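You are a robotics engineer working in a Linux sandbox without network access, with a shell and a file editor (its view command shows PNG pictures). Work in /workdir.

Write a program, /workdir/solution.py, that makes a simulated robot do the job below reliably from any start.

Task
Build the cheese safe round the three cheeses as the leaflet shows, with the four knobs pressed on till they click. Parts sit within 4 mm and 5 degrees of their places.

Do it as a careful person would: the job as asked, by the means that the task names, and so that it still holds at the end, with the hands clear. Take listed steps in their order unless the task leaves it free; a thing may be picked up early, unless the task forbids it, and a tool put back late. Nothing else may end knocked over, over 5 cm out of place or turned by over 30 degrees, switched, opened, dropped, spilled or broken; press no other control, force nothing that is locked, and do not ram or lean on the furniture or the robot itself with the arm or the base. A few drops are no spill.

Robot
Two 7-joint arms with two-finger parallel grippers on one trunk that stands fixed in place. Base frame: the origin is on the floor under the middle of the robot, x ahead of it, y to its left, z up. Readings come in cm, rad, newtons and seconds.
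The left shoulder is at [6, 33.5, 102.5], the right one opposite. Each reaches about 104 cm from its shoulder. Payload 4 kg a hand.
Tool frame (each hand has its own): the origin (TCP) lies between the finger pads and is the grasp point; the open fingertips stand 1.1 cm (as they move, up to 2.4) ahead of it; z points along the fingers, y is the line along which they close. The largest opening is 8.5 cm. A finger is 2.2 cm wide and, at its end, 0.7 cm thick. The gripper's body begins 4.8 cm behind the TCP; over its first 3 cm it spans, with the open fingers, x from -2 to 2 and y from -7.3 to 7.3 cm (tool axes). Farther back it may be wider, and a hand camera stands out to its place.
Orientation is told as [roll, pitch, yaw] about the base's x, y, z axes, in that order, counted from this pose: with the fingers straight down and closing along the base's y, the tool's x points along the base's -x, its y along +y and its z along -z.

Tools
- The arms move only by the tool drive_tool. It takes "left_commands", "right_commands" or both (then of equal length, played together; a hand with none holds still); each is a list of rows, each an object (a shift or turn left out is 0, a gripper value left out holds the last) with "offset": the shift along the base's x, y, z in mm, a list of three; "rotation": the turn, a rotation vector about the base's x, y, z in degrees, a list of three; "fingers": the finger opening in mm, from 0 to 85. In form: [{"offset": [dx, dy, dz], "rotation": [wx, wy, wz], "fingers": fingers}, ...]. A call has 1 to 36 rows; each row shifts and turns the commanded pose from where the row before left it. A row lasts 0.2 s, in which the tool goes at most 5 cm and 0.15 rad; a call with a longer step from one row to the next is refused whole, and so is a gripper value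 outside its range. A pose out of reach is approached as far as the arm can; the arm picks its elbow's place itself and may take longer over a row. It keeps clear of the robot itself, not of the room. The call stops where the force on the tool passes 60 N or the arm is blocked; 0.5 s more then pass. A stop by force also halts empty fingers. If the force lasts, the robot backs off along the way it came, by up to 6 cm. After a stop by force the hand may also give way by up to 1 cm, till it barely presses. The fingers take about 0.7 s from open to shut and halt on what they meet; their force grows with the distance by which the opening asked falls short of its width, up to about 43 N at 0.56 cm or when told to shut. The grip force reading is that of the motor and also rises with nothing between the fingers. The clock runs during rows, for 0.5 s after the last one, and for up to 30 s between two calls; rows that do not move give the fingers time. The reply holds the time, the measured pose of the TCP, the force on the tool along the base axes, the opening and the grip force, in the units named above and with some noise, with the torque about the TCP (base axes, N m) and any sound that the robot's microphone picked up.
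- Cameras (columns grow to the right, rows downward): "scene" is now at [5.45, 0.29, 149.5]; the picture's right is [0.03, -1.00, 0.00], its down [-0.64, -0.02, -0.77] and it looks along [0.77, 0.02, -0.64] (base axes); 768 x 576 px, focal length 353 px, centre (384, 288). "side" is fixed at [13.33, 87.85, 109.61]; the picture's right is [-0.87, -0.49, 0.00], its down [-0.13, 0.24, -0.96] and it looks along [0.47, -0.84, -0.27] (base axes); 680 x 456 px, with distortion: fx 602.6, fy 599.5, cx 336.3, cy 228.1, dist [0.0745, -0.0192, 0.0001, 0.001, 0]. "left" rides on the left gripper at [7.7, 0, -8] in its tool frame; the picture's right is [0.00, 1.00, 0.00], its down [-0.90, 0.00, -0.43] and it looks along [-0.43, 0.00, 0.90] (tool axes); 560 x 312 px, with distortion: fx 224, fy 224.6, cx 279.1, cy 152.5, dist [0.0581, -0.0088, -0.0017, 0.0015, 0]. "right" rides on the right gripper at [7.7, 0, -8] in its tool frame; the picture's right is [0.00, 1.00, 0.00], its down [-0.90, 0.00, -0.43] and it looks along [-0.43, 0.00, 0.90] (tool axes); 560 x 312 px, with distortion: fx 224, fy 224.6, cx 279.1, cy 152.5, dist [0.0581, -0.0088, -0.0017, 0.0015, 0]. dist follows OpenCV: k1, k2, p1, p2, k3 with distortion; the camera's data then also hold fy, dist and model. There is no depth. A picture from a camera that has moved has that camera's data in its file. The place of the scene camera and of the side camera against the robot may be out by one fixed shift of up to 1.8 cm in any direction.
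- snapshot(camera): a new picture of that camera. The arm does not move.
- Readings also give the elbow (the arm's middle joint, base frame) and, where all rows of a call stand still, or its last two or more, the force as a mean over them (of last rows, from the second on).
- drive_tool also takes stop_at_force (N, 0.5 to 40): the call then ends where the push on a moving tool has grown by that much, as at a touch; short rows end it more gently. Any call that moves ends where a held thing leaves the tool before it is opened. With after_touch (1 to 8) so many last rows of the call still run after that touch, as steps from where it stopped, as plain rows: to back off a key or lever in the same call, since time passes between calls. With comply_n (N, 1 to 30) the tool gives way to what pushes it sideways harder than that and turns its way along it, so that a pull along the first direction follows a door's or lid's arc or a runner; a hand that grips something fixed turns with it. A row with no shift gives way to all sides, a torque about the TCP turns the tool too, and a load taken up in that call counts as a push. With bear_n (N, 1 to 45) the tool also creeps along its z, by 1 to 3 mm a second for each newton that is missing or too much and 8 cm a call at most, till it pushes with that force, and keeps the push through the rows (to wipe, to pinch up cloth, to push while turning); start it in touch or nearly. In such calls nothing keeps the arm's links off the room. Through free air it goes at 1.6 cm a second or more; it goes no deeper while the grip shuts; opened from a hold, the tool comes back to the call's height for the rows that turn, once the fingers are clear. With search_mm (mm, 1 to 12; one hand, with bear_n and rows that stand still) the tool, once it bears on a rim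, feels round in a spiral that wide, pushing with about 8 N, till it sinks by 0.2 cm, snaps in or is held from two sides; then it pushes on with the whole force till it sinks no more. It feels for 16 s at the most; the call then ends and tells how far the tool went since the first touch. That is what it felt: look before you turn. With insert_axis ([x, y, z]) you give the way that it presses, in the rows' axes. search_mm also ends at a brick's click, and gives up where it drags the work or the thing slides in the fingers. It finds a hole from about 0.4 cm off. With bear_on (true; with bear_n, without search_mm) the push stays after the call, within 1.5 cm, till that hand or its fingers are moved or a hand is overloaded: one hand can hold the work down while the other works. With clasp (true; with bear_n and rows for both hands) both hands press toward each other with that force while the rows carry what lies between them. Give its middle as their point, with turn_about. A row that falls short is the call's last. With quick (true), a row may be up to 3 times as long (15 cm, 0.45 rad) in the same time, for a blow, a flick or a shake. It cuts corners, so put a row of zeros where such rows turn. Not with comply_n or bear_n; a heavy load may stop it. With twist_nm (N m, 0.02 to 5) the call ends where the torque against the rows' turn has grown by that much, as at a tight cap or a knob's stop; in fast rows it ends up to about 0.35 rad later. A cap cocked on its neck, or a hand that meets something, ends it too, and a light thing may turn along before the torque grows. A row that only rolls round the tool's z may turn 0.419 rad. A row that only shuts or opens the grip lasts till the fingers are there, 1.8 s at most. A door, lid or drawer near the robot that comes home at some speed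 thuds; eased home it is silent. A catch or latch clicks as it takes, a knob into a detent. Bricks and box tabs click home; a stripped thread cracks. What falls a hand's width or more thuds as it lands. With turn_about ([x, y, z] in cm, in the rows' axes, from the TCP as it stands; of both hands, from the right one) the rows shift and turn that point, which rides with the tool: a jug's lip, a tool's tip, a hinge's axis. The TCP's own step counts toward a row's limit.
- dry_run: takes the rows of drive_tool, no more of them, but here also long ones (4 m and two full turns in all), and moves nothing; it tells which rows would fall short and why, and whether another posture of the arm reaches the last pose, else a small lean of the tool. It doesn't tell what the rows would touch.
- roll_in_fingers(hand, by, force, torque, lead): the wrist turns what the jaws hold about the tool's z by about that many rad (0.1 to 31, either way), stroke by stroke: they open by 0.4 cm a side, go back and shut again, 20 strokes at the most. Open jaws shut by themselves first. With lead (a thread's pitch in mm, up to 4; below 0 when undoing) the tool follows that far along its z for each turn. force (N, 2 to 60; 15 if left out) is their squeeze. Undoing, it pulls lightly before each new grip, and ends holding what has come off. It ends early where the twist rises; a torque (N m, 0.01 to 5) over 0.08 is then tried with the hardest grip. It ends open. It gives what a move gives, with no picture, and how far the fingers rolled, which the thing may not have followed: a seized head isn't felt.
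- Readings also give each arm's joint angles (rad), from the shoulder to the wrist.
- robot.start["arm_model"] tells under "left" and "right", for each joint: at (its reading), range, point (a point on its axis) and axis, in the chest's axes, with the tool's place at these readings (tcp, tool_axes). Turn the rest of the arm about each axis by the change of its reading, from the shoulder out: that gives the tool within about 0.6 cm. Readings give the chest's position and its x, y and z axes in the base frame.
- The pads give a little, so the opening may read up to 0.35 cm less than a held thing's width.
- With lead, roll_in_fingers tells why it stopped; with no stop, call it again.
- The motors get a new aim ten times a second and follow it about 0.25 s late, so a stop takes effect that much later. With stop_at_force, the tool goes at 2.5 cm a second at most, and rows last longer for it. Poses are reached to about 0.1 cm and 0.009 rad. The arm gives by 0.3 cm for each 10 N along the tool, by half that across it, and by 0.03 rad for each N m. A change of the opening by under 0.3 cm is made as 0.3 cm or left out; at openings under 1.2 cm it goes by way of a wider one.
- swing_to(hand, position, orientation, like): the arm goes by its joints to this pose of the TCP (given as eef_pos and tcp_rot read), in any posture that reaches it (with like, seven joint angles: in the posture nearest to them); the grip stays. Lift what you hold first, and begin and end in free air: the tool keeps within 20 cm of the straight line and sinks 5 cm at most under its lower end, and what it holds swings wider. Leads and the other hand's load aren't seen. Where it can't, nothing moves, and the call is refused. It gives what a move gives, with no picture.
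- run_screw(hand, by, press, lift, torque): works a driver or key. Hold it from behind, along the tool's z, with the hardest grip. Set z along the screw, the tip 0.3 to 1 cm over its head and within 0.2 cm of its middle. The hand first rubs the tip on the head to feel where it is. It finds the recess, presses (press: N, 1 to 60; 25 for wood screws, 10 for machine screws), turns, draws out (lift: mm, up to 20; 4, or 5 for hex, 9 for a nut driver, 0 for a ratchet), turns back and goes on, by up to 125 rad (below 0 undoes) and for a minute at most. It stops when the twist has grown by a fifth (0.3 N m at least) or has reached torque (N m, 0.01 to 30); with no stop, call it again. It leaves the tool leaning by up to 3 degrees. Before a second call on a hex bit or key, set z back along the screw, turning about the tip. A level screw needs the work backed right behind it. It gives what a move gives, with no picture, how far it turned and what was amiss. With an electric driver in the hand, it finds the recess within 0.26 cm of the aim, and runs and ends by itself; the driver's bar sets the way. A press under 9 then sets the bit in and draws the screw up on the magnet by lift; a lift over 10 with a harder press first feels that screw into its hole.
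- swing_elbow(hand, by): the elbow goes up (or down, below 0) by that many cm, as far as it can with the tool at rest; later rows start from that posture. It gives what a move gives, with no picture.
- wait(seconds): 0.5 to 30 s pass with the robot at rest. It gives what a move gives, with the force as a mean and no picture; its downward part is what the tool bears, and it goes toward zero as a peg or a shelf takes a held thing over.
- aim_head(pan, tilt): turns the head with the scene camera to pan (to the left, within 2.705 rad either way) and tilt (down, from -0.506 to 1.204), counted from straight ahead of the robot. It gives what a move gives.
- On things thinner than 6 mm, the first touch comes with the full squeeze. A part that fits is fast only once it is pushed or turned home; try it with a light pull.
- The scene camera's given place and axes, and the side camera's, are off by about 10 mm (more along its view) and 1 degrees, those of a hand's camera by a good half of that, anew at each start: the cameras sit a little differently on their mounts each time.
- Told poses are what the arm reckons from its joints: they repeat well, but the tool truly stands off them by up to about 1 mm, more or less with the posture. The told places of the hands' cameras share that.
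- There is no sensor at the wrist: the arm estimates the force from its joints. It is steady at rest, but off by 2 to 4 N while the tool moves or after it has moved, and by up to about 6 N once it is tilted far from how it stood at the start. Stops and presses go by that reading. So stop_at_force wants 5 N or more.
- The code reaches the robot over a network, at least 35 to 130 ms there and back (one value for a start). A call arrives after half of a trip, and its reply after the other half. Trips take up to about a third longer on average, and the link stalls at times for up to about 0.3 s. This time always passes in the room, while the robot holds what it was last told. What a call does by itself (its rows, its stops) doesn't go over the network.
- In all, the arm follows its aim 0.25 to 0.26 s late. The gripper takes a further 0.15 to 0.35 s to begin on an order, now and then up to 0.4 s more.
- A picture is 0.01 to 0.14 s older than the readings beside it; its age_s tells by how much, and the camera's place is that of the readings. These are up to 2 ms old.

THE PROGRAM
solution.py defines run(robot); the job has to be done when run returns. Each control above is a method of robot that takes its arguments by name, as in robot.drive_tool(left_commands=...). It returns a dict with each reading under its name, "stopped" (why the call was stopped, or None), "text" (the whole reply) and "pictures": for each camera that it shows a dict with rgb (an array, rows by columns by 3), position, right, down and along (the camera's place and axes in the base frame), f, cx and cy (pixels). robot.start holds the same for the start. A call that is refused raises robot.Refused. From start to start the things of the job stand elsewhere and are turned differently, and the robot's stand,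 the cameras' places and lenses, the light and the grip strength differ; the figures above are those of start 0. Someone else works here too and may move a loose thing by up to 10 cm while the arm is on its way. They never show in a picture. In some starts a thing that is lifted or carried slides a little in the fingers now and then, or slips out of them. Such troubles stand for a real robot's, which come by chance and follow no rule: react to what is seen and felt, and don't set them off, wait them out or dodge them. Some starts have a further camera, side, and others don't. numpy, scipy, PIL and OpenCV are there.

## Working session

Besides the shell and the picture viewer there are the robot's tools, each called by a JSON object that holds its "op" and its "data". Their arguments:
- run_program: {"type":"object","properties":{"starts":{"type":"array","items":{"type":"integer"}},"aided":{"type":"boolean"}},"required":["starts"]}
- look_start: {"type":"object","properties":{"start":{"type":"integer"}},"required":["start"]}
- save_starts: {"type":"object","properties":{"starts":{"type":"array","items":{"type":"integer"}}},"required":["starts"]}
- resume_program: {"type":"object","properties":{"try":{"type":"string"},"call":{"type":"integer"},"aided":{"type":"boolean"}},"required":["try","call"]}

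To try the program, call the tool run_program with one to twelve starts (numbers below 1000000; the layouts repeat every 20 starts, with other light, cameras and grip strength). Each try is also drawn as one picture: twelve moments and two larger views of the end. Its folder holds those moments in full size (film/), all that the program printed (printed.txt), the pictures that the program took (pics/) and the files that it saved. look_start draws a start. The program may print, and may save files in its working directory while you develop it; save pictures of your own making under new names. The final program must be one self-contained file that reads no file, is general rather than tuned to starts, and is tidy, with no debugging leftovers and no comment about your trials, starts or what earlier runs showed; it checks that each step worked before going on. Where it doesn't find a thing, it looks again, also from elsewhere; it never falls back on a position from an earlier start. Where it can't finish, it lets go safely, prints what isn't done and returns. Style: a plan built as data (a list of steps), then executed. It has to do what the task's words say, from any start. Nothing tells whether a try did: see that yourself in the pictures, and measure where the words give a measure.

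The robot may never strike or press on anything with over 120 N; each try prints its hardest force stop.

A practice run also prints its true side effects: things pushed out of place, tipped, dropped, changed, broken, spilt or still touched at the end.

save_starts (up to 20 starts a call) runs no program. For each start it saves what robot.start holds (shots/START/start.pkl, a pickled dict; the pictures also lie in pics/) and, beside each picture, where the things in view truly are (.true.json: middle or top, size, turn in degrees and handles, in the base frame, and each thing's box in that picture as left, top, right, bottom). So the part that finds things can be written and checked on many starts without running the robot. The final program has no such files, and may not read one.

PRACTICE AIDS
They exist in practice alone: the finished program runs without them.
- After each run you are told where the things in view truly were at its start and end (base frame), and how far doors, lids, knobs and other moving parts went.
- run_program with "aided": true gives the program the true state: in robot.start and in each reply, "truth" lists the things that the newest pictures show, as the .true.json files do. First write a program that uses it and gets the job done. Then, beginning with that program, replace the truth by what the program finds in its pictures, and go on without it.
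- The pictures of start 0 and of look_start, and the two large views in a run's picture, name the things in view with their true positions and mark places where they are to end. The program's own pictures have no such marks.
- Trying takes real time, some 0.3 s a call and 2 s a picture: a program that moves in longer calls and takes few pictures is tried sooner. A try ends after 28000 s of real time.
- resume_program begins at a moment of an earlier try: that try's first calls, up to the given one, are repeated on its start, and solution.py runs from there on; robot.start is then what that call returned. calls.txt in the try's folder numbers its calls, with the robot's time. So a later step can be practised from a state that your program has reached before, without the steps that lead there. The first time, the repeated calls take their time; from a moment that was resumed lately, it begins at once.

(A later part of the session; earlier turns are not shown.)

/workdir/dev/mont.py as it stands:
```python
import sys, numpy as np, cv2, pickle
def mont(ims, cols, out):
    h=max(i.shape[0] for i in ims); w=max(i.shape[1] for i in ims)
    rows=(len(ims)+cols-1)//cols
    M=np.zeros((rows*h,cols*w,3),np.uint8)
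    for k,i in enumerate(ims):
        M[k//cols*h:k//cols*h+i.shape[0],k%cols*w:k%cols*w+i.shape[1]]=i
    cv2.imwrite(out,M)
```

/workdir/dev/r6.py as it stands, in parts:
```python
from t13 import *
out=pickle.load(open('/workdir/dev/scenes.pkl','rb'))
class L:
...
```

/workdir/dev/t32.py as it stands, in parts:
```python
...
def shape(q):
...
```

View /workdir/view/a.png

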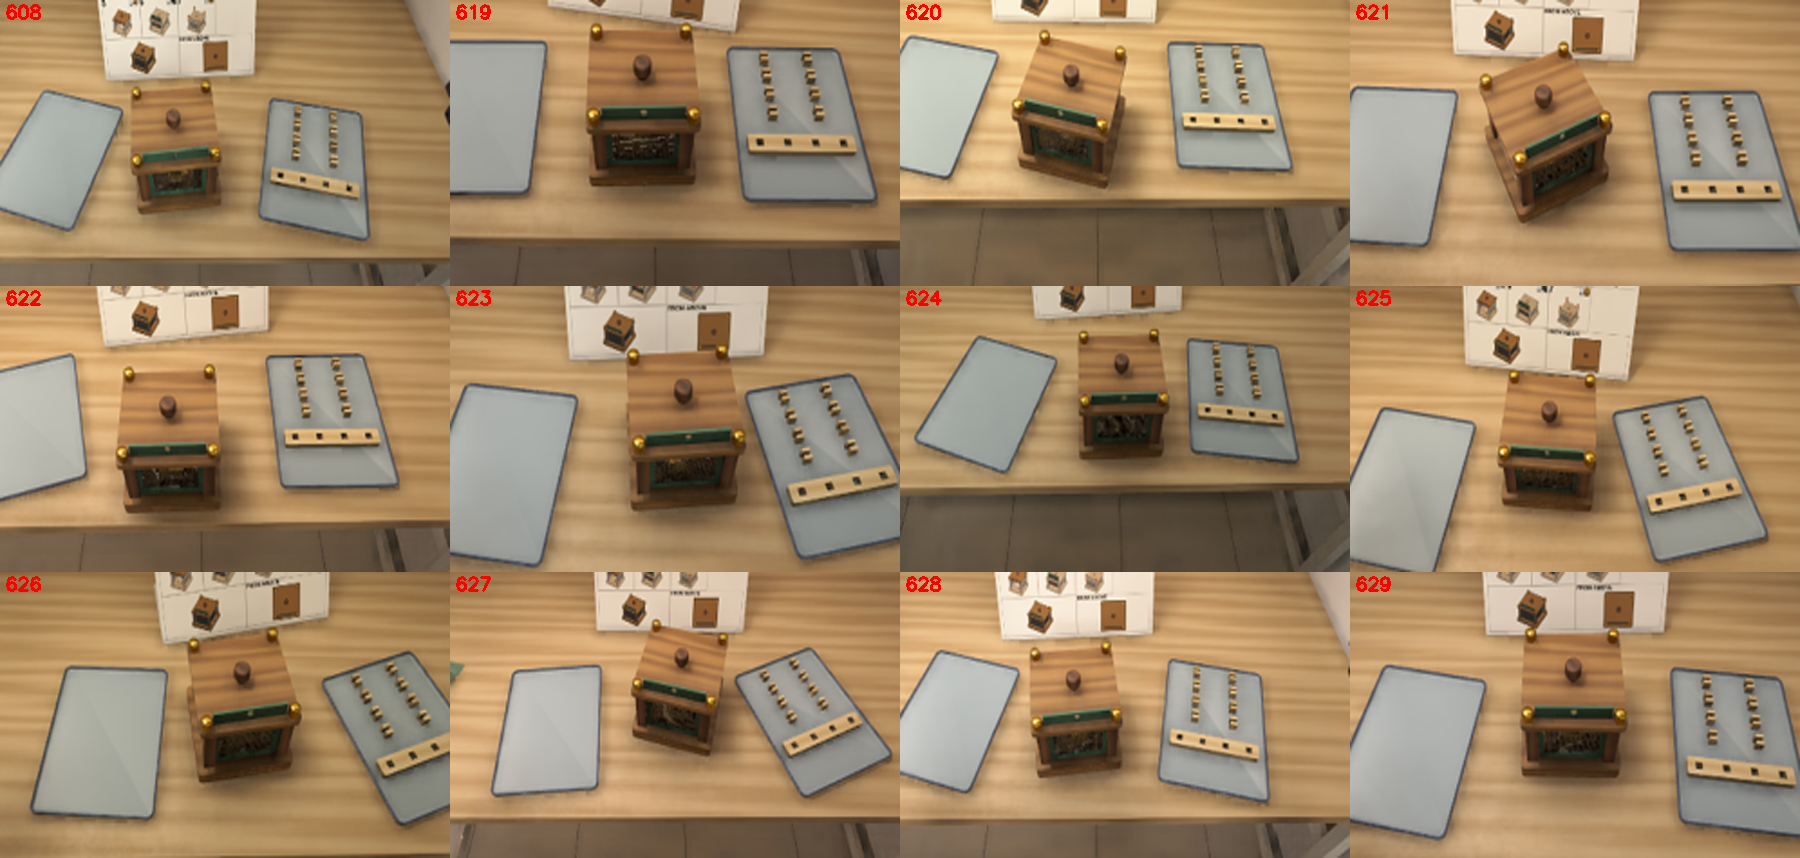

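{"op": "run_program", "data": {"starts": [630,631,632,633,634,635,636,637,638,639,640,641]}}

```text
start 630: the program ran to its end; ended at 1358 s after 947 calls; force stops 0; side effects: none; picture: runs/065_start630/film.png
truly, at the start (base frame, cm): cheese safe floor middle [53.7, 5.8, 75.3], turned -88.0 degrees; grooved post middle [44.5, -18.0, 81.4], turned -95.0 degrees; grooved post middle [44.0, -23.1, 81.4], turned -5.0 degrees; grooved post middle [43.5, -28.3, 81.4], turned -95.0 degrees; grooved post middle [43.1, -33.5, 81.4], turned -5.0 degrees; gauze panel middle [49.8, -26.3, 79.3], turned -95.0 degrees; gauze panel middle [53.8, -26.6, 79.3], turned -95.0 degrees; gauze panel middle [57.8, -27.0, 79.3], turned -95.0 degrees; sliding gauze door middle [62.1, -27.4, 81.1], turned -95.0 degrees; small camembert middle [39.0, 45.3, 75.7], turned 0.0 degrees; blue cheese wedge middle [39.0, 37.5, 76.0], turned 0.0 degrees; waxed gouda block middle [39.0, 30.6, 75.7], turned 0.0 degrees; cheese safe roof middle [54.7, 38.0, 76.5], turned -90.0 degrees; brass knob middle [38.3, -17.4, 75.4], turned -95.0 degrees; brass knob middle [37.8, -22.6, 75.4], turned -95.0 degrees; brass knob middle [37.4, -27.8, 75.4], turned -95.0 degrees
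truly, at the end (base frame, cm): cheese safe floor middle [53.7, 5.8, 75.3], turned -88.0 degrees; grooved post middle [60.7, 13.1, 81.9], turned 1.0 degrees; grooved post middle [46.3, 12.7, 81.9], turned 91.0 degrees; grooved post middle [61.1, -1.3, 81.9], turned -88.0 degrees; grooved post middle [46.7, -1.7, 82.0], turned -179.0 degrees; gauze panel middle [53.5, 12.9, 81.5], turned -178.0 degrees; gauze panel middle [60.9, 5.9, 81.5], turned -88.0 degrees; gauze panel middle [53.9, -1.5, 81.5], turned -178.0 degrees; sliding gauze door middle [46.5, 5.5, 83.3], turned -88.0 degrees; small camembert middle [56.1, 8.6, 77.9], turned 4.0 degrees; blue cheese wedge middle [56.1, 2.4, 78.2], turned 1.0 degrees; waxed gouda block middle [50.3, 5.6, 77.9], turned -88.0 degrees; cheese safe roof middle [53.7, 5.8, 88.7], turned -88.0 degrees; brass knob middle [61.3, 13.8, 88.9], turned -154.0 degrees; brass knob middle [61.7, -1.8, 88.9], turned -98.0 degrees; brass knob middle [45.7, 13.3, 88.9], turned -153.0 degrees
The cheese safe is built.

start 631: the program ran to its end; ended at 1224 s after 871 calls; force stops 0; side effects: none; picture: runs/065_start631/film.png
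truly, at the start (base frame, cm): cheese safe floor middle [53.2, 5.3, 75.3], turned -82.0 degrees; grooved post middle [43.8, -21.0, 81.4], turned -78.0 degrees; grooved post middle [44.9, -26.1, 81.4], turned 12.0 degrees; grooved post middle [46.0, -31.2, 81.4], turned -78.0 degrees; grooved post middle [47.0, -36.3, 81.4], turned 12.0 degrees; gauze panel middle [51.4, -27.4, 79.3], turned -78.0 degrees; gauze panel middle [55.3, -26.6, 79.3], turned -78.0 degrees; gauze panel middle [59.2, -25.8, 79.3], turned -78.0 degrees; sliding gauze door middle [63.4, -24.9, 81.1], turned -78.0 degrees; small camembert middle [41.0, 44.0, 75.7], turned 1.0 degrees; blue cheese wedge middle [41.1, 36.2, 76.0], turned 1.0 degrees; waxed gouda block middle [41.2, 29.3, 75.7], turned 1.0 degrees; cheese safe roof middle [56.8, 36.9, 76.5], turned -89.0 degrees; brass knob middle [37.8, -22.3, 75.4], turned -78.0 degrees; brass knob middle [38.8, -27.3, 75.4], turned -78.0 degrees; brass knob middle [39.9, -32.4, 75.4], turned -78.0 degrees
truly, at the end (base frame, cm): cheese safe floor middle [53.2, 5.3, 75.3], turned -82.0 degrees; grooved post middle [59.3, 13.5, 82.0], turned 8.0 degrees; grooved post middle [45.1, 11.4, 81.9], turned 99.0 degrees; grooved post middle [61.4, -0.8, 81.9], turned -82.0 degrees; grooved post middle [47.1, -2.9, 82.0], turned -172.0 degrees; gauze panel middle [60.3, 6.4, 81.5], turned -82.0 degrees; gauze panel middle [52.2, 12.4, 81.5], turned 8.0 degrees; gauze panel middle [54.2, -1.9, 81.5], turned 8.0 degrees; sliding gauze door middle [46.1, 4.2, 83.3], turned -82.0 degrees; small camembert middle [55.2, 8.3, 77.9], turned 8.0 degrees; blue cheese wedge middle [56.0, 2.2, 78.2], turned 9.0 degrees; waxed gouda block middle [49.9,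 4.8, 77.9], turned -82.0 degrees; cheese safe roof middle [53.2, 5.2, 88.7], turned -82.0 degrees; brass knob middle [62.0, -1.3, 88.9], turned -70.0 degrees; brass knob middle [44.4, 11.9, 88.9], turned -129.0 degrees; brass knob middle [46.5, -3.6, 88.9], turned -10.0 degrees
The cheese safe is built.

start 632: the program ran to its end; ended at 1259 s after 888 calls; force stops 0; side effects: none; picture: runs/065_start632/film.png
truly, at the start (base frame, cm): cheese safe floor middle [54.1, 5.4, 75.3], turned -97.0 degrees; grooved post middle [47.1, -16.1, 81.4], turned -102.0 degrees; grooved post middle [46.0, -21.2, 81.4], turned -12.0 degrees; grooved post middle [44.9, -26.2, 81.4], turned -102.0 degrees; grooved post middle [43.8, -31.3, 81.4], turned -12.0 degrees; gauze panel middle [51.4, -25.0, 79.3], turned -102.0 degrees; gauze panel middle [55.3, -25.8, 79.3], turned -102.0 degrees; gauze panel middle [59.2, -26.7, 79.3], turned -102.0 degrees; sliding gauze door middle [63.4, -27.6, 81.1], turned -102.0 degrees; small camembert middle [39.7, 43.1, 75.7], turned -4.0 degrees; blue cheese wedge middle [39.1, 35.3, 76.0], turned -4.0 degrees; waxed gouda block middle [38.6, 28.4, 75.7], turned -4.0 degrees; cheese safe roof middle [54.8, 34.6, 76.5], turned -94.0 degrees; brass knob middle [41.0, -14.8, 75.4], turned -102.0 degrees; brass knob middle [39.9, -19.9, 75.4], turned -102.0 degrees; brass knob middle [38.8, -24.9, 75.4], turned -102.0 degrees
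truly, at the end (base frame, cm): cheese safe floor middle [54.1, 5.3, 75.3], turned -97.0 degrees; grooved post middle [60.4, -2.7, 81.9], turned -98.0 degrees; grooved post middle [62.2, 11.6, 81.9], turned -7.0 degrees; grooved post middle [46.1, -1.0, 81.9], turned 173.0 degrees; grooved post middle [47.8, 13.4, 81.9], turned 83.0 degrees; gauze panel middle [55.1, 12.4, 81.5], turned 173.0 degrees; gauze panel middle [61.3, 4.4, 81.5], turned -97.0 degrees; gauze panel middle [53.3, -1.9, 81.5], turned 173.0 degrees; sliding gauze door middle [46.9, 6.3, 83.3], turned -97.0 degrees; small camembert middle [56.8, 7.8, 77.9], turned -12.0 degrees; blue cheese wedge middle [56.1, 1.6, 78.2], turned -7.0 degrees; waxed gouda block middle [50.7, 5.6, 77.9], turned -97.0 degrees; cheese safe roof middle [54.1, 5.3, 88.7], turned -97.0 degrees; brass knob middle [62.8, 12.1, 88.9], turned -49.0 degrees; brass knob middle [60.9, -3.4, 88.9], turned -109.0 degrees; brass knob middle [47.3, 14.0, 88.9], turned -170.0 degrees
The cheese safe is built.

start 633: the program ran to its end; ended at 1254 s after 882 calls; force stops 0; side effects: none; picture: runs/065_start633/film.png
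truly, at the start (base frame, cm): cheese safe floor middle [57.5, 0.2, 75.3], turned -68.0 degrees; grooved post middle [48.8, -22.9, 81.4], turned -83.0 degrees; grooved post middle [49.5, -28.0, 81.4], turned 7.0 degrees; grooved post middle [50.1, -33.2, 81.4], turned -83.0 degrees; grooved post middle [50.8, -38.4, 81.4], turned 7.0 degrees; gauze panel middle [55.8, -29.8, 79.3], turned -83.0 degrees; gauze panel middle [59.8, -29.3, 79.3], turned -83.0 degrees; gauze panel middle [63.8, -28.8, 79.3], turned -83.0 degrees; sliding gauze door middle [68.1, -28.3, 81.1], turned -83.0 degrees; small camembert middle [44.1, 38.4, 75.7], turned -6.0 degrees; blue cheese wedge middle [43.3, 30.7, 76.0], turned -6.0 degrees; waxed gouda block middle [42.5, 23.8, 75.7], turned -6.0 degrees; cheese safe roof middle [58.9, 29.4, 76.5], turned -96.0 degrees; brass knob middle [42.7, -23.7, 75.4], turned -83.0 degrees; brass knob middle [43.3, -28.8, 75.4], turned -83.0 degrees; brass knob middle [44.0, -34.0, 75.4], turned -83.0 degrees
truly, at the end (base frame, cm): cheese safe floor middle [54.3, -1.0, 75.3], turned -68.0 degrees; grooved post middle [58.2, 8.4, 81.9], turned 22.0 degrees; grooved post middle [63.7, -5.0, 81.9], turned -68.0 degrees; grooved post middle [50.4, -10.4, 81.9], turned -157.0 degrees; grooved post middle [44.9, 2.9, 81.9], turned 112.0 degrees; gauze panel middle [61.0, 1.6, 81.5], turned -68.0 degrees; gauze panel middle [51.6, 5.6, 81.5], turned -158.0 degrees; gauze panel middle [57.0, -7.7, 81.5], turned -158.0 degrees; sliding gauze door middle [47.7, -3.7, 83.3], turned -68.0 degrees; small camembert middle [55.6, 2.5, 77.9], turned -15.0 degrees; blue cheese wedge middle [57.8, -3.3, 78.2], turned 23.0 degrees; waxed gouda block middle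 [51.2, -2.4, 77.9], turned -67.0 degrees; cheese safe roof middle [54.4, -1.0, 88.7], turned -68.0 degrees; brass knob middle [58.6, 9.1, 88.9], turned -91.0 degrees; brass knob middle [64.5, -5.3, 88.9], turned -90.0 degrees; brass knob middle [44.2, 3.3, 88.9], turned -120.0 degrees
The cheese safe is built.

start 634: the program ran to its end; ended at 1259 s after 891 calls; force stops 0; side effects: none; picture: runs/065_start634/film.png
truly, at the start (base frame, cm): cheese safe floor middle [54.2, -5.8, 75.3], turned -79.0 degrees; grooved post middle [45.4, -28.5, 81.4], turned -99.0 degrees; grooved post middle [44.6, -33.6, 81.4], turned -9.0 degrees; grooved post middle [43.8, -38.7, 81.4], turned -99.0 degrees; grooved post middle [43.0, -43.9, 81.4], turned -9.0 degrees; gauze panel middle [50.2, -37.1, 79.3], turned -99.0 degrees; gauze panel middle [54.2, -37.8, 79.3], turned -99.0 degrees; gauze panel middle [58.1, -38.4, 79.3], turned -99.0 degrees; sliding gauze door middle [62.4, -39.1, 81.1], turned -99.0 degrees; small camembert middle [40.2, 34.3, 75.7], turned 10.0 degrees; blue cheese wedge middle [41.5, 26.7, 76.0], turned 10.0 degrees; waxed gouda block middle [42.7, 19.9, 75.7], turned 10.0 degrees; cheese safe roof middle [56.9, 29.8, 76.5], turned -80.0 degrees; brass knob middle [39.3, -27.5, 75.4], turned -99.0 degrees; brass knob middle [38.5, -32.6, 75.4], turned -99.0 degrees; brass knob middle [37.7, -37.8, 75.4], turned -99.0 degrees
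truly, at the end (base frame, cm): cheese safe floor middle [54.2, -5.8, 75.3], turned -79.0 degrees; grooved post middle [60.0, 2.6, 81.9], turned 11.0 degrees; grooved post middle [45.8, 0.0, 81.9], turned 101.0 degrees; grooved post middle [62.7, -11.5, 81.9], turned -79.0 degrees; grooved post middle [48.5, -14.2, 81.9], turned -168.0 degrees; gauze panel middle [52.9, 1.3, 81.5], turned -169.0 degrees; gauze panel middle [61.4, -4.4, 81.5], turned -79.0 degrees; gauze panel middle [55.7, -12.9, 81.5], turned -169.0 degrees; sliding gauze door middle [47.2, -7.1, 83.3], turned -79.0 degrees; small camembert middle [56.1, -2.6, 77.9], turned 21.0 degrees; blue cheese wedge middle [57.2, -8.7, 78.2], turned 11.0 degrees; waxed gouda block middle [51.0, -6.5, 77.9], turned -79.0 degrees; cheese safe roof middle [54.3, -5.8, 88.7], turned -79.0 degrees; brass knob middle [60.5, 3.3, 88.9], turned -89.0 degrees; brass knob middle [63.4, -12.0, 88.9], turned -89.0 degrees; brass knob middle [45.1, 0.4, 88.9], turned -150.0 degrees
The cheese safe is built.

start 635: the program ran to its end; ended at 1257 s after 879 calls; force stops 0; side effects: none; picture: runs/065_start635/film.png
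truly, at the start (base frame, cm): cheese safe floor middle [62.3, 3.0, 75.3], turned -102.0 degrees; grooved post middle [55.9, -19.1, 81.4], turned -101.0 degrees; grooved post middle [54.9, -24.2, 81.4], turned -11.0 degrees; grooved post middle [53.9, -29.3, 81.4], turned -101.0 degrees; grooved post middle [52.9, -34.4, 81.4], turned -11.0 degrees; gauze panel middle [60.3, -27.9, 79.3], turned -101.0 degrees; gauze panel middle [64.3, -28.6, 79.3], turned -101.0 degrees; gauze panel middle [68.2, -29.4, 79.3], turned -101.0 degrees; sliding gauze door middle [72.4, -30.2, 81.1], turned -101.0 degrees; small camembert middle [52.2, 44.9, 75.7], turned -14.0 degrees; blue cheese wedge middle [50.3, 37.4, 76.0], turned -14.0 degrees; waxed gouda block middle [48.6, 30.7, 75.7], turned -14.0 degrees; cheese safe roof middle [65.6, 33.9, 76.5], turned -104.0 degrees; brass knob middle [49.8, -17.9, 75.4], turned -101.0 degrees; brass knob middle [48.8, -23.0, 75.4], turned -101.0 degrees; brass knob middle [47.8, -28.1, 75.4], turned -101.0 degrees
truly, at the end (base frame, cm): cheese safe floor middle [52.6, 5.0, 75.3], turned -101.0 degrees; grooved post middle [58.3, -3.5, 81.9], turned -101.0 degrees; grooved post middle [61.1, 10.6, 81.9], turned -11.0 degrees; grooved post middle [44.2, -0.7, 81.9], turned 169.0 degrees; grooved post middle [47.0, 13.4, 81.9], turned 79.0 degrees; gauze panel middle [54.1, 12.0, 81.5], turned 169.0 degrees; gauze panel middle [59.8, 3.6, 81.5], turned -101.0 degrees; gauze panel middle [51.3, -2.1, 81.5], turned -11.0 degrees; sliding gauze door middle [45.6, 6.3, 83.3], turned -101.0 degrees; small camembert middle [55.5, 7.2, 77.9], turned -26.0 degrees; blue cheese wedge middle [54.3, 1.2, 78.2], turned -11.0 degrees;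 waxed gouda block middle [49.3, 5.5, 77.9], turned -101.0 degrees; cheese safe roof middle [52.6, 4.9, 88.7], turned -101.0 degrees; brass knob middle [61.8, 11.1, 88.9], turned -85.0 degrees; brass knob middle [58.8, -4.2, 88.9], turned -113.0 degrees; brass knob middle [46.5, 14.1, 88.9], turned -177.0 degrees
The cheese safe is built.

start 636: the program ran to its end; ended at 1241 s after 870 calls; force stops 0; side effects: none; picture: runs/065_start636/film.png
truly, at the start (base frame, cm): cheese safe floor middle [63.3, 0.7, 75.3], turned -92.0 degrees; grooved post middle [54.6, -22.7, 81.4], turned -89.0 degrees; grooved post middle [54.7, -27.9, 81.4], turned 1.0 degrees; grooved post middle [54.8, -33.1, 81.4], turned -89.0 degrees; grooved post middle [54.9, -38.3, 81.4], turned 1.0 degrees; gauze panel middle [60.9, -30.4, 79.3], turned -89.0 degrees; gauze panel middle [64.9, -30.4, 79.3], turned -89.0 degrees; gauze panel middle [68.9, -30.3, 79.3], turned -89.0 degrees; sliding gauze door middle [73.2, -30.2, 81.1], turned -89.0 degrees; small camembert middle [52.0, 39.7, 75.7], turned -16.0 degrees; blue cheese wedge middle [49.8, 32.2, 76.0], turned -16.0 degrees; waxed gouda block middle [47.9, 25.5, 75.7], turned -16.0 degrees; cheese safe roof middle [65.1, 28.3, 76.5], turned -106.0 degrees; brass knob middle [48.4, -22.8, 75.4], turned -89.0 degrees; brass knob middle [48.5, -28.0, 75.4], turned -89.0 degrees; brass knob middle [48.6, -33.2, 75.4], turned -89.0 degrees
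truly, at the end (base frame, cm): cheese safe floor middle [56.1, 0.9, 75.3], turned -92.0 degrees; grooved post middle [63.5, 7.9, 81.9], turned -2.0 degrees; grooved post middle [49.1, 8.3, 81.9], turned 88.0 degrees; grooved post middle [63.0, -6.5, 81.9], turned -91.0 degrees; grooved post middle [48.7, -6.0, 82.0], turned 178.0 degrees; gauze panel middle [56.4, 8.1, 81.5], turned -2.0 degrees; gauze panel middle [63.2, 0.7, 81.5], turned -92.0 degrees; gauze panel middle [55.9, -6.3, 81.5], turned -2.0 degrees; sliding gauze door middle [48.9, 1.1, 83.3], turned -92.0 degrees; small camembert middle [58.6, 3.6, 77.9], turned -18.0 degrees; blue cheese wedge middle [58.4, -2.5, 78.2], turned -2.0 degrees; waxed gouda block middle [52.7, 1.0, 77.9], turned -92.0 degrees; cheese safe roof middle [56.1, 0.9, 88.7], turned -92.0 degrees; brass knob middle [64.2, 8.5, 88.9], turned 179.0 degrees; brass knob middle [63.6, -7.1, 88.9], turned -90.0 degrees; brass knob middle [48.5, 9.0, 88.9], turned -151.0 degrees
The cheese safe is built.

start 637: the program ran to its end; ended at 1369 s after 925 calls; force stops 0; side effects: none; picture: runs/065_start637/film.png
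truly, at the start (base frame, cm): cheese safe floor middle [48.8, -9.4, 75.3], turned -112.0 degrees; grooved post middle [39.4, -31.7, 81.4], turned -96.0 degrees; grooved post middle [38.9, -36.9, 81.4], turned -6.0 degrees; grooved post middle [38.3, -42.1, 81.4], turned -96.0 degrees; grooved post middle [37.8, -47.2, 81.4], turned -6.0 degrees; gauze panel middle [44.7, -40.1, 79.3], turned -96.0 degrees; gauze panel middle [48.6, -40.6, 79.3], turned -96.0 degrees; gauze panel middle [52.6, -41.0, 79.3], turned -96.0 degrees; sliding gauze door middle [56.9, -41.4, 81.1], turned -96.0 degrees; small camembert middle [33.4, 27.8, 75.7], turned -3.0 degrees; blue cheese wedge middle [33.0, 20.1, 76.0], turned -3.0 degrees; waxed gouda block middle [32.6, 13.2, 75.7], turned -3.0 degrees; cheese safe roof middle [48.7, 19.7, 76.5], turned -93.0 degrees; brass knob middle [33.3, -31.0, 75.4], turned -96.0 degrees; brass knob middle [32.7, -36.2, 75.4], turned -96.0 degrees; brass knob middle [32.2, -41.4, 75.4], turned -96.0 degrees
truly, at the end (base frame, cm): cheese safe floor middle [48.8, -9.3, 75.3], turned -112.0 degrees; grooved post middle [52.8, -18.7, 81.9], turned -111.0 degrees; grooved post middle [58.2, -5.3, 81.9], turned -22.0 degrees; grooved post middle [39.5, -13.3, 81.9], turned 158.0 degrees; grooved post middle [44.8, 0.1, 81.9], turned 68.0 degrees; gauze panel middle [51.5, -2.6, 81.5], turned -22.0 degrees; gauze panel middle [55.5, -12.0, 81.5], turned -112.0 degrees; gauze panel middle [46.1, -15.9, 81.5], turned -22.0 degrees; sliding gauze door middle [42.1, -6.6, 83.3], turned -112.0 degrees; small camembert middle [52.1, -7.7, 77.9], turned 95.0 degrees; blue cheese wedge middle [49.7, -13.4, 78.2], turned -22.0 degrees; waxed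 gouda block middle [45.6, -8.0, 77.9], turned -112.0 degrees; cheese safe roof middle [48.8, -9.3, 88.7], turned -112.0 degrees; brass knob middle [58.9, -5.0, 88.9], turned -91.0 degrees; brass knob middle [38.7, -13.6, 88.9], turned -58.0 degrees; brass knob middle [53.1, -19.5, 88.9], turned -88.0 degrees
The cheese safe is built.

start 638: the program ran to its end; ended at 1312 s after 901 calls; force stops 0; side effects: none; picture: runs/065_start638/film.png
truly, at the start (base frame, cm): cheese safe floor middle [67.1, -2.9, 75.3], turned -90.0 degrees; grooved post middle [61.5, -29.7, 81.4], turned -97.0 degrees; grooved post middle [60.9, -34.9, 81.4], turned -7.0 degrees; grooved post middle [60.3, -40.1, 81.4], turned -97.0 degrees; grooved post middle [59.7, -45.2, 81.4], turned -7.0 degrees; gauze panel middle [66.7, -38.2, 79.3], turned -97.0 degrees; gauze panel middle [70.6, -38.7, 79.3], turned -97.0 degrees; gauze panel middle [74.6, -39.2, 79.3], turned -97.0 degrees; sliding gauze door middle [78.9, -39.7, 81.1], turned -97.0 degrees; small camembert middle [54.9, 35.8, 75.7], turned 1.0 degrees; blue cheese wedge middle [54.9, 28.0, 76.0], turned 1.0 degrees; waxed gouda block middle [55.0, 21.1, 75.7], turned 1.0 degrees; cheese safe roof middle [70.6, 28.6, 76.5], turned -89.0 degrees; brass knob middle [55.4, -29.0, 75.4], turned -97.0 degrees; brass knob middle [54.8, -34.2, 75.4], turned -97.0 degrees; brass knob middle [54.1, -39.3, 75.4], turned -97.0 degrees
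truly, at the end (base frame, cm): cheese safe floor middle [59.0, -2.6, 75.3], turned -90.0 degrees; grooved post middle [66.2, 4.6, 81.9], turned 0.0 degrees; grooved post middle [66.3, -9.8, 81.9], turned -90.0 degrees; grooved post middle [51.9, -9.9, 81.9], turned -180.0 degrees; grooved post middle [51.8, 4.5, 81.9], turned 90.0 degrees; gauze panel middle [59.0, 4.6, 81.5], turned -179.0 degrees; gauze panel middle [66.3, -2.5, 81.5], turned -90.0 degrees; gauze panel middle [59.1, -9.8, 81.5], turned -179.0 degrees; sliding gauze door middle [51.9, -2.7, 83.3], turned -89.0 degrees; small camembert middle [61.4, 0.1, 77.9], turned 1.0 degrees; blue cheese wedge middle [61.4, -6.1, 78.2], turned 0.0 degrees; waxed gouda block middle [55.7, -2.8, 77.9], turned -89.0 degrees; cheese safe roof middle [59.1, -2.6, 88.7], turned -90.0 degrees; brass knob middle [66.8, 5.3, 88.9], turned -69.0 degrees; brass knob middle [66.9, -10.4, 88.9], turned -96.0 degrees; brass knob middle [51.2, 5.2, 88.9], turned -157.0 degrees
The cheese safe is built.

start 639: the program ran to its end; ended at 1361 s after 932 calls; force stops 0; side effects: none; picture: runs/065_start639/film.png
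truly, at the start (base frame, cm): cheese safe floor middle [63.8, -0.4, 75.3], turned -88.0 degrees; grooved post middle [55.0, -22.5, 81.4], turned -90.0 degrees; grooved post middle [55.0, -27.7, 81.4], turned 0.0 degrees; grooved post middle [55.0, -32.9, 81.4], turned -90.0 degrees; grooved post middle [55.0, -38.1, 81.4], turned 0.0 degrees; gauze panel middle [61.1, -30.3, 79.3], turned -90.0 degrees; gauze panel middle [65.1, -30.3, 79.3], turned -90.0 degrees; gauze panel middle [69.1, -30.3, 79.3], turned -90.0 degrees; sliding gauze door middle [73.4, -30.3, 81.1], turned -90.0 degrees; small camembert middle [51.3, 38.6, 75.7], turned 1.0 degrees; blue cheese wedge middle [51.4, 30.8, 76.0], turned 1.0 degrees; waxed gouda block middle [51.5, 23.9, 75.7], turned 1.0 degrees; cheese safe roof middle [67.1, 31.5, 76.5], turned -89.0 degrees; brass knob middle [48.8, -22.6, 75.4], turned -90.0 degrees; brass knob middle [48.8, -27.8, 75.4], turned -90.0 degrees; brass knob middle [48.8, -33.0, 75.4], turned -90.0 degrees
truly, at the end (base frame, cm): cheese safe floor middle [58.1, -0.6, 75.3], turned -88.0 degrees; grooved post middle [65.1, 6.9, 81.9], turned 2.0 degrees; grooved post middle [65.6, -7.5, 81.9], turned -88.0 degrees; grooved post middle [51.2, -8.0, 81.9], turned -178.0 degrees; grooved post middle [50.6, 6.4, 81.9], turned 92.0 degrees; gauze panel middle [57.9, 6.7, 81.5], turned -178.0 degrees; gauze panel middle [65.4, -0.3, 81.5], turned -88.0 degrees; gauze panel middle [58.4, -7.7, 81.5], turned -178.0 degrees; sliding gauze door middle [50.9, -0.9, 83.3], turned -88.0 degrees; small camembert middle [60.5, 2.4, 77.9], turned 3.0 degrees; blue cheese wedge middle [60.6, -3.8, 78.2], turned 2.0 degrees; waxed gouda block middle [54.7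, -0.7, 77.9], turned -88.0 degrees; cheese safe roof middle [58.1, -0.6, 88.7], turned -88.0 degrees; brass knob middle [65.6, 7.6, 88.9], turned -58.0 degrees; brass knob middle [66.2, -8.0, 88.9], turned -88.0 degrees; brass knob middle [50.0, 7.0, 88.9], turned -147.0 degrees
The cheese safe is built.

start 640: the program ran to its end; ended at 1355 s after 905 calls; force stops 0; side effects: none; picture: runs/065_start640/film.png
truly, at the start (base frame, cm): cheese safe floor middle [67.4, 3.0, 75.3], turned -104.0 degrees; grooved post middle [58.7, -20.6, 81.4], turned -92.0 degrees; grooved post middle [58.5, -25.8, 81.4], turned -2.0 degrees; grooved post middle [58.3, -31.0, 81.4], turned -92.0 degrees; grooved post middle [58.2, -36.2, 81.4], turned -2.0 degrees; gauze panel middle [64.5, -28.6, 79.3], turned -92.0 degrees; gauze panel middle [68.5, -28.7, 79.3], turned -92.0 degrees; gauze panel middle [72.5, -28.8, 79.3], turned -92.0 degrees; sliding gauze door middle [76.8, -29.0, 81.1], turned -92.0 degrees; small camembert middle [57.2, 48.2, 75.7], turned -12.0 degrees; blue cheese wedge middle [55.6, 40.5, 76.0], turned -12.0 degrees; waxed gouda block middle [54.2, 33.8, 75.7], turned -12.0 degrees; cheese safe roof middle [71.1, 37.8, 76.5], turned -102.0 degrees; brass knob middle [52.5, -20.4, 75.4], turned -92.0 degrees; brass knob middle [52.3, -25.6, 75.4], turned -92.0 degrees; brass knob middle [52.1, -30.8, 75.4], turned -92.0 degrees
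truly, at the end (base frame, cm): cheese safe floor middle [57.8, 5.6, 75.3], turned -104.0 degrees; grooved post middle [63.0, -3.2, 81.9], turned -104.0 degrees; grooved post middle [66.5, 10.9, 81.9], turned -14.0 degrees; grooved post middle [52.5, 14.3, 81.9], turned 77.0 degrees; grooved post middle [49.1, 0.3, 81.9], turned 166.0 degrees; gauze panel middle [59.5, 12.6, 81.5], turned -14.0 degrees; gauze panel middle [64.8, 3.9, 81.5], turned -104.0 degrees; gauze panel middle [56.1, -1.5, 81.5], turned -14.0 degrees; sliding gauze door middle [50.8, 7.3, 83.3], turned -104.0 degrees; small camembert middle [60.7, 7.8, 77.9], turned -25.0 degrees; blue cheese wedge middle [59.3, 1.7, 78.2], turned -14.0 degrees; waxed gouda block middle [54.5, 6.3, 77.9], turned -104.0 degrees; cheese safe roof middle [57.8, 5.6, 88.7], turned -104.0 degrees; brass knob middle [67.2, 11.3, 88.9], turned -166.0 degrees; brass knob middle [63.5, -3.9, 88.9], turned -105.0 degrees; brass knob middle [52.0, 15.0, 88.9], turned -16.0 degrees
The cheese safe is built.

start 641: the program ran to its end; ended at 1280 s after 883 calls; force stops 0; side effects: none; picture: runs/065_start641/film.png
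truly, at the start (base frame, cm): cheese safe floor middle [53.8, 2.2, 75.3], turned -65.0 degrees; grooved post middle [44.3, -24.8, 81.4], turned -91.0 degrees; grooved post middle [44.3, -30.0, 81.4], turned -1.0 degrees; grooved post middle [44.2, -35.2, 81.4], turned -91.0 degrees; grooved post middle [44.2, -40.4, 81.4], turned -1.0 degrees; gauze panel middle [50.4, -32.7, 79.3], turned -91.0 degrees; gauze panel middle [54.4, -32.7, 79.3], turned -91.0 degrees; gauze panel middle [58.4, -32.7, 79.3], turned -91.0 degrees; sliding gauze door middle [62.7, -32.8, 81.1], turned -91.0 degrees; small camembert middle [42.5, 41.6, 75.7], turned -4.0 degrees; blue cheese wedge middle [42.0, 33.8, 76.0], turned -4.0 degrees; waxed gouda block middle [41.5, 26.9, 75.7], turned -4.0 degrees; cheese safe roof middle [57.7, 33.3, 76.5], turned -94.0 degrees; brass knob middle [38.1, -24.7, 75.4], turned -91.0 degrees; brass knob middle [38.1, -29.9, 75.4], turned -91.0 degrees; brass knob middle [38.0, -35.1, 75.4], turned -91.0 degrees
truly, at the end (base frame, cm): cheese safe floor middle [49.9, 7.4, 75.3], turned -66.0 degrees; grooved post middle [53.5, 17.0, 81.9], turned 24.0 degrees; grooved post middle [59.5, 3.8, 81.9], turned -66.0 degrees; grooved post middle [46.3, -2.1, 81.9], turned -156.0 degrees; grooved post middle [40.4, 11.0, 81.9], turned 114.0 degrees; gauze panel middle [47.1, 13.9, 81.5], turned -156.0 degrees; gauze panel middle [56.6, 10.4, 81.5], turned -66.0 degrees; gauze panel middle [52.9, 0.8, 81.5], turned -156.0 degrees; sliding gauze door middle [43.4, 4.4, 83.3], turned -66.0 degrees; small camembert middle [50.9, 11.0, 77.9], turned -8.0 degrees; blue cheese wedge middle [53.5, 5.3, 78.2], turned 25.0 degrees; waxed gouda block middle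 [46.8, 6.0, 77.9], turned -65.0 degrees; cheese safe roof middle [49.9, 7.5, 88.7], turned -66.0 degrees; brass knob middle [53.8, 17.8, 88.9], turned -156.0 degrees; brass knob middle [60.3, 3.5, 88.9], turned -96.0 degrees; brass knob middle [46.0, -2.9, 88.9], turned -157.0 degrees
The cheese safe is built.
```

```bash
cd /workdir; cat > /tmp/d65.txt <<'E'
630 53.7 5.8 -88 56.1 8.6 56.1 2.4 1 50.3 5.6 -88 53.7 5.8 -88 46.5 5.5 -88
631 53.2 5.3 -82 55.2 8.3 56.0 2.2 9 49.9 4.8 -82 53.2 5.2 -82 46.1 4.2 -82
632 54.1 5.3 -97 56.8 7.8 56.1 1.6 -7 50.7 5.6 -97 54.1 5.3 -97 46.9 6.3 -97
633 54.3 -1.0 -68 55.6 2.5 57.8 -3.3 23 51.2 -2.4 -67 54.4 -1.0 -68 47.7 -3.7 -68
634 54.2 -5.8 -79 56.1 -2.6 57.2 -8.7 11 51.0 -6.5 -79 54.3 -5.8 -79 47.2 -7.1 -79
635 52.6 5.0 -101 55.5 7.2 54.3 1.2 -11 49.3 5.5 -101 52.6 4.9 -101 45.6 6.3 -101
636 56.1 0.9 -92 58.6 3.6 58.4 -2.5 -2 52.7 1.0 -92 56.1 0.9 -92 48.9 1.1 -92
637 48.8 -9.3 -112 52.1 -7.7 49.7 -13.4 -22 45.6 -8.0 -112 48.8 -9.3 -112 42.1 -6.6 -112
638 59.0 -2.6 -90 61.4 0.1 61.4 -6.1 0 55.7 -2.8 -89 59.1 -2.6 -90 51.9 -2.7 -89
639 58.1 -0.6 -88 60.5 2.4 60.6 -3.8 2 54.7 -0.7 -88 58.1 -0.6 -88 50.9 -0.9 -88
640 57.8 5.6 -104 60.7 7.8 59.3 1.7 -14 54.5 6.3 -104 57.8 5.6 -104 50.8 7.3 -104
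641 49.9 7.4 -66 50.9 11.0 53.5 5.3 25 46.8 6.0 -65 49.9 7.5 -66 43.4 4.4 -66
E
python3 dev/chk.py /tmp/d65.txt; cat > dev/slips.py <<'E'
import glob,sys,re
for d in sorted(sum([glob.glob('/workdir/runs/%s_*'%r) for r in sys.argv[1:]],[])):
    L=[l.split() for l in open(d+'/calls.txt')]; s=''.join({'wait':'w','snapshot':'s','drive_tool':'d'}.get(l[3],'o') for l in L)
    hits=[(m.start()+1,L[m.start()][1],s[:m.start()].count('s')) for m in re.finditer(r'w{4,}(?=d)|w{5,}(?=s)',s)]
    print(d[-12:],len(L),'pics',s.count('s'),'lost-grip pattern (call, time, picture):',hits)
E
python3 dev/slips.py 063 064 065; grep -c SLIP runs/063_*/log.txt | grep -v ":0"; ls runs/065_start641/pics | head -12
```

```text
630 mm off: cam 1.3 wedge 1.5 gouda 0.8 roof 0.0 door 0.5 | deg -1.0 0.0 0.0 0.0
631 mm off: cam 1.1 wedge 0.8 gouda 0.7 roof 1.0 door 1.0 | deg 1.0 0.0 0.0 0.0
632 mm off: cam 0.3 wedge 0.5 gouda 1.2 roof 0.0 door 1.3 | deg 0.0 0.0 0.0 0.0
633 mm off: cam 1.2 wedge 0.5 gouda 1.4 roof 1.0 door 0.8 | deg 1.0 1.0 0.0 0.0
634 mm off: cam 0.8 wedge 0.2 gouda 1.5 roof 1.0 door 1.0 | deg 0.0 0.0 0.0 0.0
635 mm off: cam 0.9 wedge 0.1 gouda 1.5 roof 1.0 door 1.0 | deg 0.0 0.0 0.0 0.0
636 mm off: cam 0.2 wedge 0.8 gouda 0.2 roof 0.0 door 0.5 | deg 0.0 0.0 0.0 0.0
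637 mm off: cam 1.0 wedge 0.7 gouda 0.5 roof 0.0 door 0.2 | deg 0.0 0.0 0.0 0.0
638 mm off: cam 1.0 wedge 1.0 gouda 2.2 roof 1.0 door 1.4 | deg 0.0 1.0 0.0 1.0
639 mm off: cam 1.5 wedge 1.2 gouda 0.2 roof 0.0 door 0.5 | deg 0.0 0.0 0.0 0.0
640 mm off: cam 1.2 wedge 0.2 gouda 1.2 roof 0.0 door 0.4 | deg 0.0 0.0 0.0 0.0
641 mm off: cam 0.8 wedge 0.4 gouda 0.2 roof 1.0 door 1.1 | deg 1.0 1.0 0.0 0.0
063_start607 880 pics 123 lost-grip pattern (call, time, picture): []
063_start608 162 pics 24 lost-grip pattern (call, time, picture): []
063_start609 1532 pics 317 lost-grip pattern (call, time, picture): [(566, '812.2', 85)]
063_start610 857 pics 123 lost-grip pattern (call, time, picture): []
063_start611 878 pics 124 lost-grip pattern (call, time, picture): []
063_start612 877 pics 124 lost-grip pattern (call, time, picture): []
063_start613 871 pics 124 lost-grip pattern (call, time, picture): []
063_start614 899 pics 125 lost-grip pattern (call, time, picture): []
063_start615 914 pics 132 lost-grip pattern (call, time, picture): []
063_start616 893 pics 129 lost-grip pattern (call, time, picture): []
063_start617 1068 pics 150 lost-grip pattern (call, time, picture): [(496, '723.2', 77), (804, '1149.3', 119)]
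063_start618 894 pics 129 lost-grip pattern (call, time, picture): []
064_start608 902 pics 125 lost-grip pattern (call, time, picture): []
064_start619 894 pics 128 lost-grip pattern (call, time, picture): []
064_start620 915 pics 129 lost-grip pattern (call, time, picture): []
064_start621 849 pics 123 lost-grip pattern (call, time, picture): []
064_start622 901 pics 130 lost-grip pattern (call, time, picture): []
064_start623 902 pics 127 lost-grip pattern (call, time, picture): []
064_start624 912 pics 129 lost-grip pattern (call, time, picture): []
064_start625 886 pics 128 lost-grip pattern (call, time, picture): []
064_start626 904 pics 122 lost-grip pattern (call, time, picture): []
064_start627 890 pics 123 lost-grip pattern (call, time, picture): []
064_start628 920 pics 129 lost-grip pattern (call, time, picture): [(515, '772.7', 78)]
064_start629 912 pics 128 lost-grip pattern (call, time, picture): []
065_start630 947 pics 133 lost-grip pattern (call, time, picture): [(664, '1007.5', 102), (689, '1038.5', 104)]
065_start631 871 pics 123 lost-grip pattern (call, time, picture): []
065_start632 888 pics 128 lost-grip pattern (call, time, picture): []
065_start633 882 pics 124 lost-grip pattern (call, time, picture): []
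065_start634 891 pics 130 lost-grip pattern (call, time, picture): [(532, '781.3', 84)]
065_start635 879 pics 126 lost-grip pattern (call, time, picture): []
065_start636 870 pics 123 lost-grip pattern (call, time, picture): []
065_start637 925 pics 131 lost-grip pattern (call, time, picture): [(561, '850.9', 85)]
065_start638 901 pics 129 lost-grip pattern (call, time, picture): []
065_start639 932 pics 135 lost-grip pattern (call, time, picture): []
065_start640 905 pics 130 lost-grip pattern (call, time, picture): []
065_start641 883 pics 127 lost-grip pattern (call, time, picture): []
runs/063_start609/log.txt:1
runs/063_start617/log.txt:2
000_left.json
000_left.png
000_right.json
000_right.png
000_scene.json
000_scene.png
000_side.json
000_side.png
010_scene.json
010_scene.png
015_right.json
015_right.png
```

View /workdir/runs/065_start641/film.png

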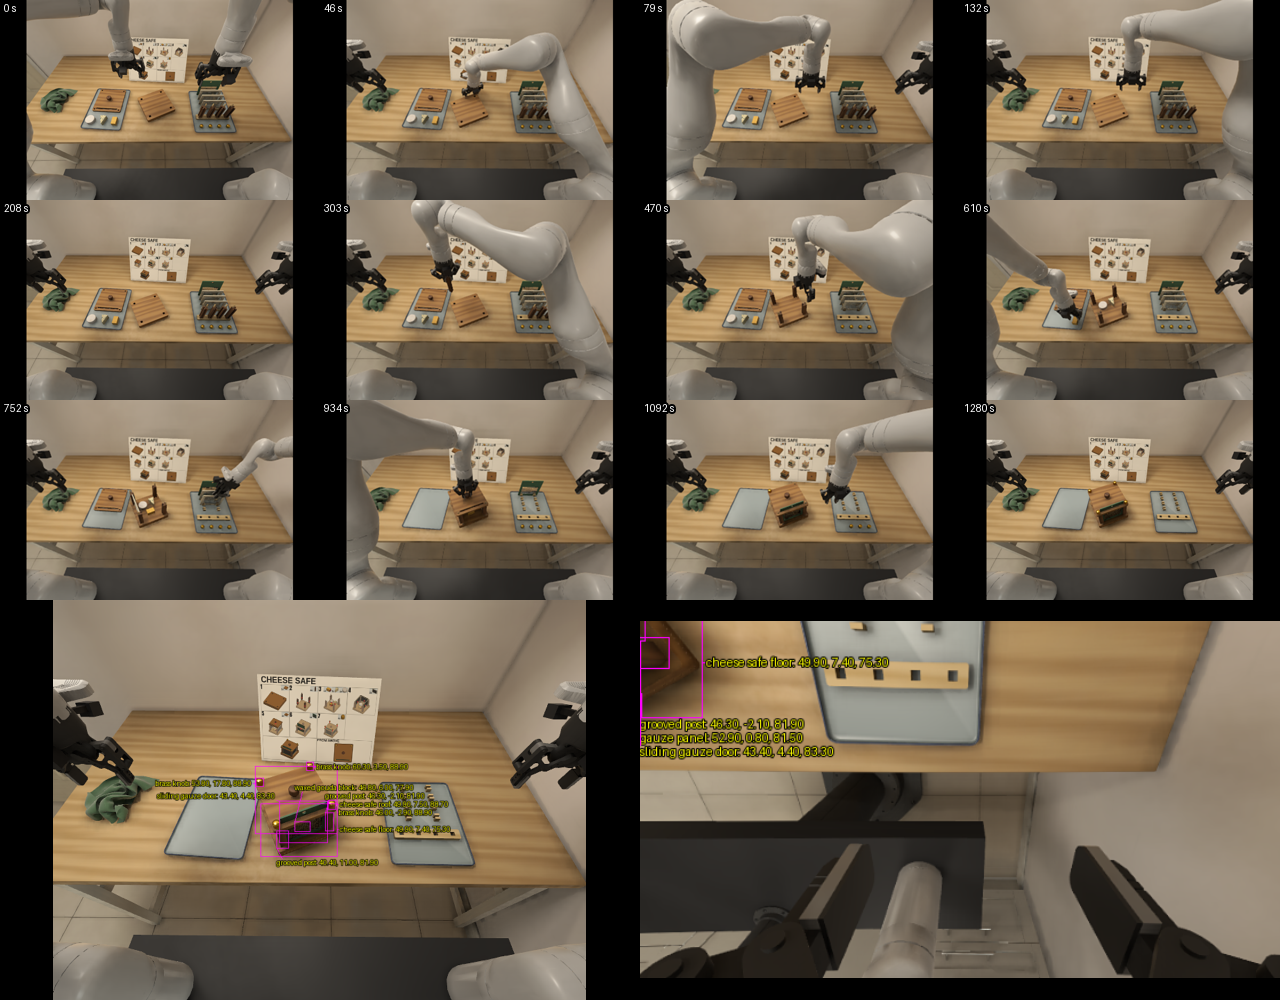

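```bash
cd /workdir; python3 - <<'E'
import glob,cv2,sys,os
sys.path.insert(0,'/workdir/dev')
from mont import mont
ims=[]
for d,c in (('064_start628',515),('065_start630',664),('065_start630',689),('065_start634',532),('065_start637',561)):
    P=sorted((int(os.path.basename(f).split('_')[0]),f) for f in glob.glob(f'/workdir/runs/{d}/pics/*.png'))
    k=next(i for i,(n,f) in enumerate(P) if n>c)
    for n,f in P[k-1:k+2]:
        im=cv2.imread(f); im=cv2.resize(im[::-1,::-1] if im.shape[0]==312 else im,(560,312)); cv2.putText(im,f'{d[-3:]} slip@{c} pic {n} '+f.split('_')[-1][:-4],(5,18),0,.55,(0,255,255),1); ims.append(im)
mont(ims,3,'/workdir/view/a.png')
E
```

```text
(no output)
```

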